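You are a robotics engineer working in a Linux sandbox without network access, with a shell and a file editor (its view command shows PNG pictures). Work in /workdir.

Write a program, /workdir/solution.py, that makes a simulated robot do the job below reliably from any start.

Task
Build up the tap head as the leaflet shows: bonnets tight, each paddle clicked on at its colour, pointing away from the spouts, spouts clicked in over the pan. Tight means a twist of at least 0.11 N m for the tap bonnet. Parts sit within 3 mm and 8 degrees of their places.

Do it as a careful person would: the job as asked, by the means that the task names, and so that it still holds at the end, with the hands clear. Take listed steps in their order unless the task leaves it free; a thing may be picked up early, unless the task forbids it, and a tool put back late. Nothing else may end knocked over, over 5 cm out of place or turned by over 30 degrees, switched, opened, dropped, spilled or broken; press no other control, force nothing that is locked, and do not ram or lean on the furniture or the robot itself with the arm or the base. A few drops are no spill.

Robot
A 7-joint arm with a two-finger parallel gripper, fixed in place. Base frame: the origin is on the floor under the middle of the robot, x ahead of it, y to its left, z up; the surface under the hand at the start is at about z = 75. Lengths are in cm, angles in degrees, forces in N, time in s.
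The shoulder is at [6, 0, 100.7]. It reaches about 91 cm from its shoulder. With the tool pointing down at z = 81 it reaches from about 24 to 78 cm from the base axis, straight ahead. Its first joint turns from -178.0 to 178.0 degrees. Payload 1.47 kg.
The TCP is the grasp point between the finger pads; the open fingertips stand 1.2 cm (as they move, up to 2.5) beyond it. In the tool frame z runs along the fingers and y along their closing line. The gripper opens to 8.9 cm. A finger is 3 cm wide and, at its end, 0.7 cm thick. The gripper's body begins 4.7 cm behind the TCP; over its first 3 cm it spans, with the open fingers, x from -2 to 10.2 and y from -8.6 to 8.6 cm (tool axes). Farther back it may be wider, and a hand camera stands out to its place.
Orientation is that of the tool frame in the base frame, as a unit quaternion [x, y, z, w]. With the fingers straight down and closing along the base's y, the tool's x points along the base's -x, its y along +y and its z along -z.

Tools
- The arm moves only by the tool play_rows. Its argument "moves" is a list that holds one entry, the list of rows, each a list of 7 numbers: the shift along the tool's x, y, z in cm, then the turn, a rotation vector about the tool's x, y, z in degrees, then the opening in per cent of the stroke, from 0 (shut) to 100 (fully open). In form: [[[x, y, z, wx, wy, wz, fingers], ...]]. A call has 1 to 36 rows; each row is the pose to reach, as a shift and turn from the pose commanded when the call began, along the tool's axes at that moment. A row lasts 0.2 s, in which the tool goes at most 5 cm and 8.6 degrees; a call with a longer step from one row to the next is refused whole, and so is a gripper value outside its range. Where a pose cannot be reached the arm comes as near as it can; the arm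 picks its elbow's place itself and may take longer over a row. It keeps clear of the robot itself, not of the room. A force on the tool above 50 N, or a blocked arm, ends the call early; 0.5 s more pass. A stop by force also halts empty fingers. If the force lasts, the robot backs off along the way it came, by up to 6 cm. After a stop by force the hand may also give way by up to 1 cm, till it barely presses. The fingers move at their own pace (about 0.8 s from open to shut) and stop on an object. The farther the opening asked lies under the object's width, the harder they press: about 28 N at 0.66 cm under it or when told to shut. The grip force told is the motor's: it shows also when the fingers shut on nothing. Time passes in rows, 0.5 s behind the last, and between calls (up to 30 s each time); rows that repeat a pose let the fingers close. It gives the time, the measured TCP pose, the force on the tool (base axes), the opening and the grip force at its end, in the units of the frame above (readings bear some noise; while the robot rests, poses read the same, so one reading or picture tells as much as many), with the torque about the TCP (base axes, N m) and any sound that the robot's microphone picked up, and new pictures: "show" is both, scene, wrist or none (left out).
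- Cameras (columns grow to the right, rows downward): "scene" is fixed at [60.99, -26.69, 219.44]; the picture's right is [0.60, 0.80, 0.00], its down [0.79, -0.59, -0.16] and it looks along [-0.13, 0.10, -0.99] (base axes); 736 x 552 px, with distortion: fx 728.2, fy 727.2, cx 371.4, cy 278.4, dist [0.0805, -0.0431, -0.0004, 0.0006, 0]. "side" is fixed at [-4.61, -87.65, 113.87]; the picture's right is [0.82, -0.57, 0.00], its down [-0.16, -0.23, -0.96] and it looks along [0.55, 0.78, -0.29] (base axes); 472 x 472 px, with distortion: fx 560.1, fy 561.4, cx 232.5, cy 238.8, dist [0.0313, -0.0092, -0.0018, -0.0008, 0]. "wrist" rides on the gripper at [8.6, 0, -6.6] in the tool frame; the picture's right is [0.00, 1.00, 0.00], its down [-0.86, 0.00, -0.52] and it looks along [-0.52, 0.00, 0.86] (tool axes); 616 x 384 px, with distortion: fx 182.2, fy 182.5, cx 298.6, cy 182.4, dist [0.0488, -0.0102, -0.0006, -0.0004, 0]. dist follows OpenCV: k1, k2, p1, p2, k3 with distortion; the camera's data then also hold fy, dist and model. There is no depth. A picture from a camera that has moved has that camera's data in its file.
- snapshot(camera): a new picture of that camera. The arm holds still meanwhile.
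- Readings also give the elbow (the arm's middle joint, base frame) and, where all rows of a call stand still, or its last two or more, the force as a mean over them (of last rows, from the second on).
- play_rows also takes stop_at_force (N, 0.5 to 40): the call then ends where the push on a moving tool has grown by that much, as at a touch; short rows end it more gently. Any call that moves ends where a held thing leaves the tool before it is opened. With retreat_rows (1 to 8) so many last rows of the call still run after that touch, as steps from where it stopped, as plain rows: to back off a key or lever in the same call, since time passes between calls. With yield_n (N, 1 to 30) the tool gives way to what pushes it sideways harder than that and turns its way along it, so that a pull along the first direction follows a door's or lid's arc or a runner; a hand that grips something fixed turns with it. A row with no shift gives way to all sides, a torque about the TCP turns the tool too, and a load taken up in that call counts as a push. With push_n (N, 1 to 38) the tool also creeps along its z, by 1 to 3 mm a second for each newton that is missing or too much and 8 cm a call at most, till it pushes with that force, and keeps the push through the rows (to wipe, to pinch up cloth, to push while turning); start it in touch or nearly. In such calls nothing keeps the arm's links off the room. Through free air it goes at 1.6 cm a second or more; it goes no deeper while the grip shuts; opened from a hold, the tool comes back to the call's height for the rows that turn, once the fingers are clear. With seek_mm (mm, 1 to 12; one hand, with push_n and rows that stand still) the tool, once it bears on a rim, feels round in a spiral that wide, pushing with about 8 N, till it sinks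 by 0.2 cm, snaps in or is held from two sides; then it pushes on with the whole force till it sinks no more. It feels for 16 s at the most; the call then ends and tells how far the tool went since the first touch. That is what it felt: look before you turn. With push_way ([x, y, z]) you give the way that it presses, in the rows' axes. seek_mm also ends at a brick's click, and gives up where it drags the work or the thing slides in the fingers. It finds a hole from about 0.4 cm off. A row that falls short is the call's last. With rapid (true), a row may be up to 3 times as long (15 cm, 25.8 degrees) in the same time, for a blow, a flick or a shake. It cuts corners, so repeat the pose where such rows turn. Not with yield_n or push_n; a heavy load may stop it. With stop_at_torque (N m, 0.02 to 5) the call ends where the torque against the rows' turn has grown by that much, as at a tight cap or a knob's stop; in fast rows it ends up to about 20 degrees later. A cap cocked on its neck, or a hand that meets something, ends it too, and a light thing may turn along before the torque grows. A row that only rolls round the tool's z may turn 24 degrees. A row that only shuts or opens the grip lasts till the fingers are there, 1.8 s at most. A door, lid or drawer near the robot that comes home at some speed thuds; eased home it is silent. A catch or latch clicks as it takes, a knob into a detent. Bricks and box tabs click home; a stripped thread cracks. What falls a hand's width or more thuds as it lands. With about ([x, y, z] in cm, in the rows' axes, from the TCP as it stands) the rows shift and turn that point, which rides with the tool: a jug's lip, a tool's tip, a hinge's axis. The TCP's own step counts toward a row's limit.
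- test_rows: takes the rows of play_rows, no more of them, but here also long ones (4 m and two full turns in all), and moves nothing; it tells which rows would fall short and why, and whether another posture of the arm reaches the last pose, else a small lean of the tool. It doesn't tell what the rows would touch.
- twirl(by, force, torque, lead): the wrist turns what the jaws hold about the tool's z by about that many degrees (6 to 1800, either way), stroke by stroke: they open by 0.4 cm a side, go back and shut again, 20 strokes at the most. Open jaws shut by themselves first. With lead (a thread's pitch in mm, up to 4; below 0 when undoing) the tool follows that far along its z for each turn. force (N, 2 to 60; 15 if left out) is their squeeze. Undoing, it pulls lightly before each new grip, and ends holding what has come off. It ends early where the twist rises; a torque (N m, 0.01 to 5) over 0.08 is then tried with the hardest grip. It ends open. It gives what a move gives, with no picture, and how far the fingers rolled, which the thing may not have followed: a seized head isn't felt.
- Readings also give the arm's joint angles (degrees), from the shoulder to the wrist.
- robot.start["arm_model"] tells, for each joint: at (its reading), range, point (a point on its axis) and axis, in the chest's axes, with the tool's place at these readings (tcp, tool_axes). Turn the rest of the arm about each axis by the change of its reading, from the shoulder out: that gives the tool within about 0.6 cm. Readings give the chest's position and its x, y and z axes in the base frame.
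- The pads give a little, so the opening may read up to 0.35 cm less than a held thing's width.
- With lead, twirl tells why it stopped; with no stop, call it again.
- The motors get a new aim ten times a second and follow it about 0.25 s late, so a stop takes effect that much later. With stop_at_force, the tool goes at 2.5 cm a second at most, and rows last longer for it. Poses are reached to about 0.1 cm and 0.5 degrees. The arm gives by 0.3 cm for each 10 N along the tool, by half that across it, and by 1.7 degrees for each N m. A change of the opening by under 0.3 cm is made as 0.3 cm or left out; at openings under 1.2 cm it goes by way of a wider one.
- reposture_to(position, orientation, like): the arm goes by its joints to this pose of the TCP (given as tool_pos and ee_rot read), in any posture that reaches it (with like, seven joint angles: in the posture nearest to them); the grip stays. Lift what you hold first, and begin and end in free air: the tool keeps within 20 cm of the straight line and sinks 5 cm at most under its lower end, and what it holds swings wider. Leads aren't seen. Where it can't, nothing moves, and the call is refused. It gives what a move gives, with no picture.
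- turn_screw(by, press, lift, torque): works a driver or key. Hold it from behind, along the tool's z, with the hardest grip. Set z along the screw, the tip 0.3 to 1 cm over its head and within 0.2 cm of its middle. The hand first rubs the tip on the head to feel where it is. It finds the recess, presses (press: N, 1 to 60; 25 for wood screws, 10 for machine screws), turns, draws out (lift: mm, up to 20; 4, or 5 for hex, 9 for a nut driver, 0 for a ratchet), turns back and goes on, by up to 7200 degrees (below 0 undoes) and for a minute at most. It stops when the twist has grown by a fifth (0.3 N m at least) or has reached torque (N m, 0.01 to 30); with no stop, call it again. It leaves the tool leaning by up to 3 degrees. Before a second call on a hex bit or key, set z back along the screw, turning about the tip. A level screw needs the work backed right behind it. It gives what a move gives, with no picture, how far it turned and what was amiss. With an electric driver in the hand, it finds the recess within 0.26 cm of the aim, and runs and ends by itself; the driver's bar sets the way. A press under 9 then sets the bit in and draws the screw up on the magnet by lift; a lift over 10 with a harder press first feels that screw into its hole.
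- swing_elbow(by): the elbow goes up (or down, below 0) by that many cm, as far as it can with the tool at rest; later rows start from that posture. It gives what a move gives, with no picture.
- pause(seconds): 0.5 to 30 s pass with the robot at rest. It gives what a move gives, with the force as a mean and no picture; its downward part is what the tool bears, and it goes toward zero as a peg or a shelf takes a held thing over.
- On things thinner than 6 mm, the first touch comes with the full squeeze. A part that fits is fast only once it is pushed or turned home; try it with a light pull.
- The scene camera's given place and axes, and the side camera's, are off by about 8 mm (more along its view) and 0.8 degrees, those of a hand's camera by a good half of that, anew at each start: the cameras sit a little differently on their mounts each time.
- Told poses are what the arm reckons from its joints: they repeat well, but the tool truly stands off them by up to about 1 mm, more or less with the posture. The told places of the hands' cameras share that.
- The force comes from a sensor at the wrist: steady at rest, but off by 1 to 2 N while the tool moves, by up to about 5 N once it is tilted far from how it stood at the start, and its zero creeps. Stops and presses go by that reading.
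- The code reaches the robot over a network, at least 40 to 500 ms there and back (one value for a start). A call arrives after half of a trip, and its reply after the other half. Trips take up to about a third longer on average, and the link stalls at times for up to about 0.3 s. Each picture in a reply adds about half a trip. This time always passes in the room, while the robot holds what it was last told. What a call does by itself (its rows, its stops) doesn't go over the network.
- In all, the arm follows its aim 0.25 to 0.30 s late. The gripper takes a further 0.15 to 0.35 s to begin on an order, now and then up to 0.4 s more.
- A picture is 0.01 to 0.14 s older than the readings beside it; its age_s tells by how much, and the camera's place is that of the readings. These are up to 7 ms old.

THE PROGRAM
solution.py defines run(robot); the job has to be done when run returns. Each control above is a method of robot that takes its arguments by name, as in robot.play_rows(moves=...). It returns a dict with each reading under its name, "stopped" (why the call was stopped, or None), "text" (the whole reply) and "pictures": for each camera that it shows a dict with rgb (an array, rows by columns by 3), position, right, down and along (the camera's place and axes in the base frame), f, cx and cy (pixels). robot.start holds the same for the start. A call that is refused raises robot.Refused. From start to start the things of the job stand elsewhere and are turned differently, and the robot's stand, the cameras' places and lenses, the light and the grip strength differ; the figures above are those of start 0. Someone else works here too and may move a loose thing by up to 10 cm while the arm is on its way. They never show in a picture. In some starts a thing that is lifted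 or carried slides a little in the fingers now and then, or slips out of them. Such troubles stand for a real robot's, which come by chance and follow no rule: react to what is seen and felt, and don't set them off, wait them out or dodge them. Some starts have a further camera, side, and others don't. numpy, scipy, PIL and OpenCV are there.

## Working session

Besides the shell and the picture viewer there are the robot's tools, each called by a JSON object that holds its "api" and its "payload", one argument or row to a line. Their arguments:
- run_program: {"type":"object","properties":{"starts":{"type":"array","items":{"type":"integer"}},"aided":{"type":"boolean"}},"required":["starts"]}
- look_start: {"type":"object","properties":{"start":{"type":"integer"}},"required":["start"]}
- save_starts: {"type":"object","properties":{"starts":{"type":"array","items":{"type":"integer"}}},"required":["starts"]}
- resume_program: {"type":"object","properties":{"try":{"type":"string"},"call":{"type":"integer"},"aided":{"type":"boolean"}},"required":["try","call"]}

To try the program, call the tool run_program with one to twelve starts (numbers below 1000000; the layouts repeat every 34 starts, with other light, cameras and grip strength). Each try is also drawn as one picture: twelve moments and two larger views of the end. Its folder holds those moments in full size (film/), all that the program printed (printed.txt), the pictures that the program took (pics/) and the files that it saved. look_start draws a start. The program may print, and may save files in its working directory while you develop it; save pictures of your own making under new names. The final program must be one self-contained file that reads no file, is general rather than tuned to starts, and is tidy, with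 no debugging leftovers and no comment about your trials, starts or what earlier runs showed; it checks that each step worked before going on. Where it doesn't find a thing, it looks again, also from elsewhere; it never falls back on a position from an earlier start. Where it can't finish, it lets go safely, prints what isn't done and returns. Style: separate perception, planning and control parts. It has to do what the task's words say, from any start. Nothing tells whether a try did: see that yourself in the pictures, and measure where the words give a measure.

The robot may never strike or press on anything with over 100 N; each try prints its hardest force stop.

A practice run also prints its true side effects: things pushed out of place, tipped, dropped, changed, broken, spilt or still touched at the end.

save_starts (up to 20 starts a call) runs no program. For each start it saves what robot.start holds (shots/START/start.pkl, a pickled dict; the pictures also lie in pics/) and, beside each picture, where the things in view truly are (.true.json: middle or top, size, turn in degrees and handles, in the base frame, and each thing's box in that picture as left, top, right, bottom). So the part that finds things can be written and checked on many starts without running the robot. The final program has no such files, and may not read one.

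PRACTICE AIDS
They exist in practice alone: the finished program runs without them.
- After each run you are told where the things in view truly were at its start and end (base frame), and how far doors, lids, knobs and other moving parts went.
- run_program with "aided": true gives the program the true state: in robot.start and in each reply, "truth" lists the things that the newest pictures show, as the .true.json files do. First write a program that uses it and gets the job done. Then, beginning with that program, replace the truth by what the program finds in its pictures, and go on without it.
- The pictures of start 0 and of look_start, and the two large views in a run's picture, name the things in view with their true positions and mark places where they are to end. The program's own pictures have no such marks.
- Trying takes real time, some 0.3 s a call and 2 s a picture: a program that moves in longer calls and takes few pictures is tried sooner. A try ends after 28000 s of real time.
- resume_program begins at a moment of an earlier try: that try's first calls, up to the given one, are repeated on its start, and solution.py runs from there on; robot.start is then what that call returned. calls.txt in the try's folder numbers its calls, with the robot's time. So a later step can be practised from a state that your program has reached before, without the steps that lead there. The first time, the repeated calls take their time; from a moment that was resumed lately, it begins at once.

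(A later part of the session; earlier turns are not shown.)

{"api": "run_program", "payload": {
  "starts": [216,217,218,219,220,221,222,223],
  "aided": true
}}

```text
start 216: the program ran to its end; ended at 1553 s after 612 calls; force stops 0; side effects: none; picture: runs/034_start216/film.png
truly, at the start (base frame, cm): drip pan middle [30.8, 17.8, 76.0], turned -93.0 degrees; drip grille middle [32.5, -9.8, 76.6], turned -87.0 degrees; tap plunger middle [64.4, 41.4, 77.3], turned -39.0 degrees; tap spring middle [50.7, 27.8, 76.7], turned 48.0 degrees; tap plunger middle [60.9, 7.9, 77.3], turned -52.0 degrees; tap spring middle [38.9, -0.6, 75.7], turned 68.0 degrees; tap plunger middle [44.2, 37.9, 77.3], turned 49.0 degrees; tap spring middle [37.9, 14.7, 75.7], turned 55.0 degrees; tap bonnet middle [38.1, 46.3, 75.9], turned -71.0 degrees; red tap paddle middle [31.6, -28.3, 76.0], turned -23.0 degrees; spout middle [43.1, -24.3, 79.3], turned 9.0 degrees; tap bonnet middle [50.9, 39.5, 75.9], turned 143.0 degrees; yellow tap paddle middle [47.3, -32.1, 76.0], turned -1.0 degrees; spout middle [49.0, -23.4, 79.3], turned 9.0 degrees; tap bonnet middle [71.7, 27.0, 75.9], turned -45.0 degrees; blue tap paddle middle [64.1, -30.0, 76.0], turned 15.0 degrees
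truly, at the end (base frame, cm): drip pan middle [45.3, 5.9, 76.6], turned -90.0 degrees; drip grille middle [45.4, 5.9, 77.6], turned -90.0 degrees; tap plunger middle [55.5, 14.5, 81.9], turned -64.0 degrees; tap spring middle [55.6, -2.4, 81.5], turned 15.0 degrees; tap spring middle [55.6, 6.0, 81.5], turned 69.0 degrees; tap plunger middle [55.5, 6.0, 81.9], turned 2.0 degrees; tap spring middle [55.6, 14.5, 81.5], turned 64.0 degrees; tap bonnet middle [55.5, 14.5, 81.9], turned -128.0 degrees; red tap paddle middle [57.3, 14.5, 83.8], turned -90.0 degrees; spout middle [48.6, 6.0, 81.6], turned -89.0 degrees; tap bonnet middle [55.5, 6.0, 81.9], turned 105.0 degrees; yellow tap paddle middle [57.3, 6.1, 83.8], turned -86.0 degrees; spout middle [48.7, -2.4, 81.6], turned -91.0 degrees; tap bonnet middle [55.5, -2.5, 81.9], turned 38.0 degrees; blue tap paddle middle [57.4, -2.5, 83.8], turned -89.0 degrees; spout middle [48.6, 14.5, 81.6], turned -89.0 degrees
real 697 cpu 60 | [612] The tap head is built up.

start 217: the program ran to its end; ended at 660 s after 356 calls; force stops 0; side effects: none; picture: runs/034_start217/film.png
truly, at the start (base frame, cm): drip pan middle [18.9, 42.8, 76.0], turned 128.0 degrees; drip grille middle [44.2, 19.0, 76.6], turned 140.0 degrees; tap plunger middle [39.8, 63.7, 77.3], turned 87.0 degrees; tap spring middle [24.9, 52.1, 75.7], turned -131.0 degrees; tap plunger middle [11.8, 63.2, 77.3], turned -109.0 degrees; tap spring middle [52.3, 49.3, 75.7], turned -119.0 degrees; tap plunger middle [19.5, 62.9, 77.3], turned 35.0 degrees; tap spring middle [30.2, 31.0, 75.7], turned -72.0 degrees; tap bonnet middle [16.6, 66.8, 75.9], turned 133.0 degrees; red tap paddle middle [57.4, 11.3, 76.0],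 turned -53.0 degrees; spout middle [55.1, 25.4, 79.3], turned 20.0 degrees; tap bonnet middle [21.9, 71.5, 75.9], turned -42.0 degrees; yellow tap paddle middle [59.5, 3.7, 76.0], turned -17.0 degrees; spout middle [60.7, 27.4, 79.3], turned 20.0 degrees; tap bonnet middle [29.5, 69.0, 75.9], turned 61.0 degrees; blue tap paddle middle [76.3, 26.5, 76.0], turned -121.0 degrees
truly, at the end (base frame, cm): drip pan middle [38.5, 39.8, 76.6], turned 135.0 degrees; drip grille middle [38.4, 39.6, 77.6], turned 136.0 degrees; tap plunger middle [39.8, 63.7, 77.3], turned 87.0 degrees; tap spring middle [24.9, 52.1, 75.7], turned -131.0 degrees; tap plunger middle [11.8, 63.2, 77.3], turned -109.0 degrees; tap spring middle [52.3, 49.3, 75.7], turned -119.0 degrees; tap plunger middle [19.5, 62.9, 77.3], turned 35.0 degrees; tap spring middle [30.2, 31.0, 75.7], turned -72.0 degrees; tap bonnet middle [16.6, 66.8, 75.9], turned 133.0 degrees; red tap paddle middle [57.4, 11.3, 76.0], turned -53.0 degrees; spout middle [55.1, 25.4, 79.3], turned 20.0 degrees; tap bonnet middle [21.9, 71.5, 75.9], turned -42.0 degrees; yellow tap paddle middle [59.5, 3.7, 76.0], turned -17.0 degrees; spout middle [60.7, 27.4, 79.3], turned 20.0 degrees; tap bonnet middle [29.5, 69.0, 75.9], turned 61.0 degrees; blue tap paddle middle [76.3, 26.5, 76.0], turned -121.0 degrees
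real 377 cpu 83 | [356] Not done: fitting the grille; centring the grille; fitting the plunger of the red valve; fitting the plunger of the yellow valve; fitting the plunger of the blue valve; fitting the spring of the

start 218: the program ran to its end; ended at 1923 s after 979 calls; force stops 0; side effects: none; picture: runs/034_start218/film.png
truly, at the start (base frame, cm): drip pan middle [28.1, 20.1, 76.0], turned -95.0 degrees; drip grille middle [26.6, -14.6, 76.6], turned -91.0 degrees; tap plunger middle [35.2, -8.6, 77.3], turned 30.0 degrees; tap spring middle [57.9, 6.1, 75.7], turned -55.0 degrees; tap plunger middle [45.9, 26.9, 77.3], turned 137.0 degrees; tap spring middle [62.1, 32.2, 75.7], turned -119.0 degrees; tap plunger middle [47.8, 22.7, 77.3], turned 104.0 degrees; tap spring middle [43.7, -3.1, 76.9], turned -31.0 degrees; tap bonnet middle [36.6, 29.4, 75.9], turned 84.0 degrees; red tap paddle middle [28.0, -33.6, 76.0], turned -6.0 degrees; spout middle [35.5, -26.3, 79.3], turned 0.0 degrees; tap bonnet middle [38.5, 35.7, 75.9], turned 110.0 degrees; yellow tap paddle middle [35.2, -35.5, 76.0], turned 161.0 degrees; spout middle [41.5, -26.3, 79.3], turned 0.0 degrees; tap bonnet middle [63.1, 13.9, 75.9], turned 93.0 degrees; blue tap paddle middle [51.2, -38.3, 76.0], turned 110.0 degrees
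truly, at the end (base frame, cm): drip pan middle [40.3, -4.1, 76.6], turned 90.0 degrees; drip grille middle [40.2, -4.1, 77.6], turned -90.0 degrees; tap plunger middle [50.6, -12.5, 81.9], turned -152.0 degrees; tap spring middle [50.6, -4.0, 81.6], turned -85.0 degrees; tap plunger middle [50.6, -4.0, 81.9], turned 114.0 degrees; tap spring middle [50.5, -12.5, 81.6], turned -127.0 degrees; tap plunger middle [50.5, 4.5, 81.9], turned 77.0 degrees; tap spring middle [50.5, 4.5, 81.5], turned -44.0 degrees; tap bonnet middle [50.5, -4.0, 81.9], turned 14.0 degrees; red tap paddle middle [52.3, 4.5, 83.8], turned -91.0 degrees; spout middle [35.5, -26.3, 79.3], turned 0.0 degrees; tap bonnet middle [50.5, 4.5, 81.9], turned 42.0 degrees; yellow tap paddle middle [58.5, -1.2, 75.7], turned -30.0 degrees; spout middle [41.5, -26.3, 79.3], turned 0.0 degrees; tap bonnet middle [50.5, -12.5, 81.9], turned -18.0 degrees; blue tap paddle middle [51.2, -38.3, 76.0], turned 110.0 degrees
real 1028 cpu 146 | [979] Not done: fitting the yellow paddle; clicking the yellow paddle on; fitting the blue paddle; clicking the blue paddle on; fitting the spout of the red valve; clicking the spout of the red valve

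start 219: the program ran to its end; ended at 2051 s after 694 calls; force stops 0; side effects: none; picture: runs/034_start219/film.png
truly, at the start (base frame, cm): drip pan middle [31.4, 20.1, 76.0], turned -86.0 degrees; drip grille middle [34.5, -12.2, 76.6], turned -70.0 degrees; tap plunger middle [58.0, 29.3, 77.3], turned 176.0 degrees; tap spring middle [44.8, 17.3, 75.7], turned 145.0 degrees; tap plunger middle [61.9, 4.3, 77.3], turned 20.0 degrees; tap spring middle [42.1, 4.7, 76.9], turned -138.0 degrees; tap plunger middle [61.5, 28.5, 77.3], turned -23.0 degrees; tap spring middle [46.3, 34.6, 75.7], turned 123.0 degrees; tap bonnet middle [40.4, 36.4, 75.9], turned 53.0 degrees; red tap paddle middle [38.8, -34.2, 76.0], turned 24.0 degrees; spout middle [48.5, -25.0, 79.3], turned 14.0 degrees; tap bonnet middle [43.4, 41.8, 75.9], turned -6.0 degrees; yellow tap paddle middle [46.6, -33.6, 76.0], turned 97.0 degrees; spout middle [54.3, -23.5, 79.3], turned 14.0 degrees; tap bonnet middle [68.1, 37.7, 75.9], turned 129.0 degrees; blue tap paddle middle [64.6, -33.4, 76.0], turned 71.0 degrees
truly, at the end (base frame, cm): drip pan middle [45.2, 1.0, 76.6], turned -90.0 degrees; drip grille middle [45.3, 1.0, 77.6], turned -90.0 degrees; tap plunger middle [55.4, -7.4, 81.9], turned 140.0 degrees; tap spring middle [55.5, -7.4, 81.5], turned 52.0 degrees; tap plunger middle [55.6, 9.5, 81.9], turned -12.0 degrees; tap spring middle [55.4, 1.0, 81.5], turned -37.0 degrees; tap plunger middle [55.4, 1.0, 81.9], turned -110.0 degrees; tap spring middle [55.5, 9.5, 81.5], turned 95.0 degrees; tap bonnet middle [55.3, 1.0, 83.2], turned -165.0 degrees; red tap paddle middle [38.8, -34.2, 76.0], turned 24.0 degrees; spout middle [48.5, -25.0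, 79.3], turned 14.0 degrees; tap bonnet middle [55.5, 9.5, 81.9], turned -81.0 degrees; yellow tap paddle middle [46.6, -33.6, 76.0], turned 97.0 degrees; spout middle [54.3, -23.5, 79.3], turned 14.0 degrees; tap bonnet middle [68.1, 37.7, 75.9], turned 129.0 degrees; blue tap paddle middle [64.6, -33.4, 76.0], turned 71.0 degrees
real 999 cpu 114 | [694] Not done: tightening the bonnet of the yellow valve; fitting the bonnet of the blue valve; tightening the bonnet of the blue valve; fitting the red paddle; clicking the red paddle on; fitting th

start 220: the program ran to its end; ended at 1727 s after 961 calls; force stops 0; side effects: none; picture: runs/034_start220/film.png
truly, at the start (base frame, cm): drip pan middle [29.7, 22.9, 76.0], turned -92.0 degrees; drip grille middle [43.3, -19.0, 76.6], turned 177.0 degrees; tap plunger middle [37.8, 29.0, 77.3], turned 144.0 degrees; tap spring middle [63.4, 44.0, 75.7], turned -61.0 degrees; tap plunger middle [60.7, 13.3, 77.3], turned 54.0 degrees; tap spring middle [51.5, 39.1, 76.7], turned 42.0 degrees; tap plunger middle [63.1, 36.5, 77.3], turned -106.0 degrees; tap spring middle [63.5, 25.4, 75.7], turned 175.0 degrees; tap bonnet middle [33.5, 54.4, 75.9], turned -12.0 degrees; red tap paddle middle [35.5, -30.0, 76.0], turned 20.0 degrees; spout middle [35.7, -4.7, 79.3], turned -16.0 degrees; tap bonnet middle [51.1, 57.6, 75.9], turned -128.0 degrees; yellow tap paddle middle [51.0, -26.0, 76.0], turned -118.0 degrees; spout middle [41.5, -6.3, 79.3], turned -16.0 degrees; tap bonnet middle [46.4, 52.0, 75.9], turned 172.0 degrees; blue tap paddle middle [73.1, -21.6, 76.0], turned 122.0 degrees
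truly, at the end (base frame, cm): drip pan middle [45.3, 16.0, 76.6], turned -90.0 degrees; drip grille middle [45.3, 16.1, 77.6], turned -90.0 degrees; tap plunger middle [55.6, 16.0, 81.9], turned 21.0 degrees; tap plunger middle [55.5, 7.6, 81.9], turned 81.0 degrees; tap spring middle [55.6, 16.0, 81.5], turned 24.0 degrees; tap plunger middle [55.6, 24.5, 81.9], turned 178.0 degrees; tap spring middle [55.5, 7.6, 81.5], turned -35.0 degrees; tap bonnet middle [54.4, 41.6, 76.5], turned -44.0 degrees; red tap paddle middle [35.5, -30.0, 76.0], turned 20.0 degrees; spout middle [35.7, -4.7, 79.3], turned -16.0 degrees; tap bonnet middle [55.5, 24.5, 81.9], turned -167.0 degrees; yellow tap paddle middle [51.0, -26.0, 76.0], turned -118.0 degrees; spout middle [41.5, -6.3, 79.3], turned -16.0 degrees; tap bonnet middle [55.5, 16.0, 81.9], turned 141.0 degrees; blue tap paddle middle [73.1, -21.6, 76.0], turned 122.0 degrees; spout middle [47.2, -8.0, 79.3], turned -16.0 degrees
real 910 cpu 165 | [961] Not done: fitting the bonnet of the blue valve; tightening the bonnet of the blue valve; fitting the red paddle; clicking the red paddle on; fitting the yellow paddle; clicking the yellow paddle

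start 221: the program ran to its end; ended at 640 s after 343 calls; force stops 0; side effects: none; picture: runs/034_start221/film.png
truly, at the start (base frame, cm): drip pan middle [22.7, 34.7, 76.0], turned -52.0 degrees; drip grille middle [40.8, 16.1, 76.6], turned -43.0 degrees; tap plunger middle [26.2, 68.2, 77.3], turned 153.0 degrees; tap spring middle [30.8, 38.7, 75.7], turned 65.0 degrees; tap plunger middle [26.8, 41.6, 77.3], turned -13.0 degrees; tap spring middle [37.6, 55.8, 75.7], turned 93.0 degrees; tap plunger middle [35.5, 74.1, 77.3], turned 61.0 degrees; tap spring middle [45.1, 58.8, 75.7], turned 151.0 degrees; tap bonnet middle [13.1, 61.0, 75.9], turned 85.0 degrees; red tap paddle middle [60.7, 5.2, 76.0], turned 176.0 degrees; spout middle [60.9, 19.9, 79.3], turned 65.0 degrees; tap bonnet middle [28.0, 63.4, 75.9], turned -149.0 degrees; yellow tap paddle middle [71.7, 22.2, 76.0], turned 105.0 degrees; spout middle [63.4, 25.3, 79.3], turned 65.0 degrees; tap bonnet middle [34.5, 66.4, 75.9], turned 6.0 degrees; blue tap paddle middle [79.2, 34.2, 76.0], turned -100.0 degrees
truly, at the end (base frame, cm): drip pan middle [41.9, 36.3, 76.6], turned -45.0 degrees; drip grille middle [41.7, 36.2, 77.6], turned -45.0 degrees; tap plunger middle [26.2, 68.2, 77.3], turned 153.0 degrees; tap spring middle [30.8, 38.7, 75.7], turned 65.0 degrees; tap plunger middle [26.8, 41.6, 77.3], turned -13.0 degrees; tap spring middle [37.6, 55.8, 75.7], turned 93.0 degrees; tap plunger middle [35.5, 74.1, 77.3], turned 61.0 degrees; tap spring middle [45.1, 58.8, 75.7], turned 151.0 degrees; tap bonnet middle [13.1, 61.0, 75.9], turned 85.0 degrees; red tap paddle middle [60.7, 5.2, 76.0], turned 176.0 degrees; spout middle [60.9, 19.9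, 79.3], turned 65.0 degrees; tap bonnet middle [28.0, 63.4, 75.9], turned -149.0 degrees; yellow tap paddle middle [71.7, 22.2, 76.0], turned 105.0 degrees; spout middle [63.4, 25.3, 79.3], turned 65.0 degrees; tap bonnet middle [34.5, 66.4, 75.9], turned 6.0 degrees; blue tap paddle middle [79.2, 34.2, 76.0], turned -100.0 degrees
real 377 cpu 84 | [343] Not done: fitting the grille; centring the grille; fitting the plunger of the red valve; fitting the plunger of the yellow valve; fitting the plunger of the blue valve; fitting the spring of the

start 222: the program ran to its end; ended at 2313 s after 901 calls; force stops 0; side effects: none; picture: runs/034_start222/film.png
truly, at the start (base frame, cm): drip pan middle [35.2, 23.7, 76.0], turned -91.0 degrees; drip grille middle [31.5, -16.0, 76.6], turned -84.0 degrees; tap plunger middle [64.1, 23.5, 77.3], turned -149.0 degrees; tap spring middle [29.2, 1.0, 75.7], turned 118.0 degrees; tap plunger middle [53.8, 45.1, 77.3], turned 90.0 degrees; tap spring middle [70.4, 38.8, 75.7], turned -54.0 degrees; tap plunger middle [60.3, 17.6, 77.3], turned -60.0 degrees; tap spring middle [68.0, 29.7, 75.7], turned 75.0 degrees; tap bonnet middle [34.4, 42.5, 75.9], turned 32.0 degrees; red tap paddle middle [49.5, -33.3, 76.0], turned -140.0 degrees; spout middle [44.5, -20.8, 79.3], turned -1.0 degrees; tap bonnet middle [60.2, 44.1, 75.9], turned -30.0 degrees; yellow tap paddle middle [41.2, -40.9, 76.0], turned -10.0 degrees; spout middle [50.5, -20.9, 79.3], turned -1.0 degrees; tap bonnet middle [45.9, 29.2, 75.9], turned -157.0 degrees; blue tap paddle middle [58.8, -30.3, 76.0], turned 39.0 degrees
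truly, at the end (base frame, cm): drip pan middle [45.3, 1.1, 76.6], turned -90.0 degrees; drip grille middle [45.3, 1.1, 77.6], turned -91.0 degrees; tap plunger middle [55.6, 9.5, 81.9], turned -159.0 degrees; tap spring middle [55.5, 1.0, 81.5], turned 120.0 degrees; tap plunger middle [55.4, -7.4, 81.9], turned -124.0 degrees; tap spring middle [55.5, 9.5, 81.5], turned -28.0 degrees; tap plunger middle [55.6, 1.0, 81.9], turned -77.0 degrees; tap spring middle [55.4, -7.5, 81.5], turned 63.0 degrees; tap bonnet middle [55.4, -7.4, 83.2], turned 162.0 degrees; red tap paddle middle [49.5, -33.3, 76.0], turned -140.0 degrees; spout middle [44.5, -20.8, 79.3], turned -1.0 degrees; tap bonnet middle [55.5, 1.0, 81.9], turned 47.0 degrees; yellow tap paddle middle [41.2, -40.9, 76.0], turned -10.0 degrees; spout middle [50.5, -20.9, 79.3], turned -1.0 degrees; tap bonnet middle [55.5, 9.5, 81.9], turned -171.0 degrees; blue tap paddle middle [58.8, -30.3, 76.0], turned 39.0 degrees
real 1154 cpu 138 | [901] Not done: tightening the bonnet of the blue valve; fitting the red paddle; clicking the red paddle on; fitting the yellow paddle; clicking the yellow paddle on; fitting the blue paddle; clicking

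start 223: the program ran to its end; ended at 2566 s after 1079 calls; force stops 0; side effects: none; picture: runs/034_start223/film.png
truly, at the start (base frame, cm): drip pan middle [39.9, -9.7, 76.0], turned -141.0 degrees; drip grille middle [14.3, -30.1, 76.6], turned -119.0 degrees; tap plunger middle [57.1, -28.8, 77.3], turned 30.0 degrees; tap spring middle [40.0, -25.7, 76.3], turned 54.0 degrees; tap plunger middle [31.1, -6.3, 77.3], turned -101.0 degrees; tap spring middle [63.8, -15.7, 75.7], turned 13.0 degrees; tap plunger middle [58.7, -25.1, 77.3], turned 115.0 degrees; tap spring middle [48.6, -16.5, 75.7], turned 88.0 degrees; tap bonnet middle [52.6, 2.3, 75.9], turned -140.0 degrees; red tap paddle middle [-0.3, -43.9, 76.0], turned -37.0 degrees; spout middle [17.9, -41.3, 79.3], turned -39.0 degrees; tap bonnet middle [66.6, -21.3, 75.9], turned -137.0 degrees; yellow tap paddle middle [20.1, -60.2, 76.0], turned -47.0 degrees; spout middle [22.6, -45.1, 79.3], turned -39.0 degrees; tap bonnet middle [75.6, -15.3, 75.9], turned 87.0 degrees; blue tap paddle middle [28.5, -66.3, 76.0], turned 177.0 degrees
truly, at the end (base frame, cm): drip pan middle [36.2, -27.8, 76.6], turned -135.0 degrees; drip grille middle [36.2, -27.8, 77.6], turned -135.0 degrees; tap plunger middle [43.5, -35.1, 81.9], turned -21.0 degrees; tap spring middle [37.5, -41.1, 81.6], turned 21.0 degrees; tap plunger middle [37.5, -41.1, 81.9], turned -132.0 degrees; tap spring middle [49.6, -29.0, 81.5], turned 7.0 degrees; tap plunger middle [49.5, -28.9, 81.9], turned 99.0 degrees; tap spring middle [43.5, -35.0, 81.5], turned -1.0 degrees; tap bonnet middle [49.5, -29.0, 81.9], turned -164.0 degrees; red tap paddle middle [50.9, -30.3, 83.8], turned -133.0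 degrees; spout middle [38.7, -30.1, 81.6], turned -136.0 degrees; tap bonnet middle [37.5, -41.0, 81.9], turned 167.0 degrees; yellow tap paddle middle [44.8, -36.3, 83.8], turned -135.0 degrees; spout middle [32.6, -36.2, 81.6], turned -135.0 degrees; tap bonnet middle [43.5, -35.0, 81.9], turned 65.0 degrees; blue tap paddle middle [38.8, -42.3, 83.8], turned -134.0 degrees
real 1198 cpu 134 | [1079] The tap head is built up.
```

```bash
cd /workdir && ls && wc -l src/* && for k in 217 221; do echo "=== $k"; grep -E "While|traced|met " runs/034_start$k/out.txt | cut -c1-220 | head -30; done
```

```text
dev
pics
runs
shots
solution.py
src
start0
v
   146 src/00_head.py
   124 src/05_kinds.py
   161 src/10_view.py
   134 src/20_taphead.py
   115 src/25_fit.py
    67 src/27_spring.py
   425 src/30_bench.py
   109 src/33_stray.py
    69 src/35_check.py
   115 src/50_kin.py
   343 src/55_plan.py
   179 src/70_arm.py
   652 src/80_job.py
  2639 total
=== 217
[81]   met 1.29
[84]   met 1.35
[94] While fitting the grille: INJECTED drop at [-14. -10.   9.]
[105]   traced grille [43. 30. 82.] -> (array([39.2, 28.8, 76.9]), 0, 0.48) true ([39.2, 28.7, 76.6], 180)
[147] While fitting the grille: the grille does not show at its place
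[159]   traced grille [39. 40. 78.] -> (array([38.5, 39.9, 79.3]), 0, 0.27) true ([38.5, 39.7, 77.6], 180)
[200] While fitting the grille: the grille does not show at its place
[210]   traced grille [39. 40. 78.] -> (array([36.8, 41.4, 80.4]), 1, 0.26) true ([38.4, 39.7, 77.6], 180)
[251] While fitting the grille: the grille does not show at its place
[261]   traced grille [39. 40. 78.] -> (array([38.1, 40.3, 79.3]), 0, 0.29) true ([38.4, 39.7, 77.6], 180)
[302] While fitting the grille: the grille does not show at its place
[312]   traced grille [39. 40. 78.] -> (array([37.4, 40.8, 80.5]), 2, 0.32) true ([38.4, 39.7, 77.6], 180)
[353] While fitting the grille: the grille does not show at its place
=== 221
[83] While fitting the grille: INJECTED drop at [-15.  -6.   9.]
[94]   traced grille [43. 29. 81.] -> (array([38.9, 26.3, 76.6]), 0, 0.42) true ([39.2, 26.4, 76.6], 180)
[136] While fitting the grille: the grille does not show at its place
[146]   traced grille [42. 36. 78.] -> (array([43.2, 35.6, 79.2]), 0, 0.28) true ([41.8, 36.1, 77.6], 180)
[187] While fitting the grille: the grille does not show at its place
[197]   traced grille [42. 36. 78.] -> (array([40.3, 37.3, 79.6]), 1, 0.29) true ([41.9, 36.3, 77.6], 180)
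[238] While fitting the grille: the grille does not show at its place
[248]   traced grille [42. 36. 78.] -> (array([42. , 36. , 79.2]), 0, 0.31) true ([41.8, 36.3, 77.6], 180)
[289] While fitting the grille: the grille does not show at its place
[299]   traced grille [42. 36. 78.] -> (array([40.6, 37.2, 80.1]), 0, 0.33) true ([41.8, 36.2, 77.6], 180)
[340] While fitting the grille: the grille does not show at its place
```

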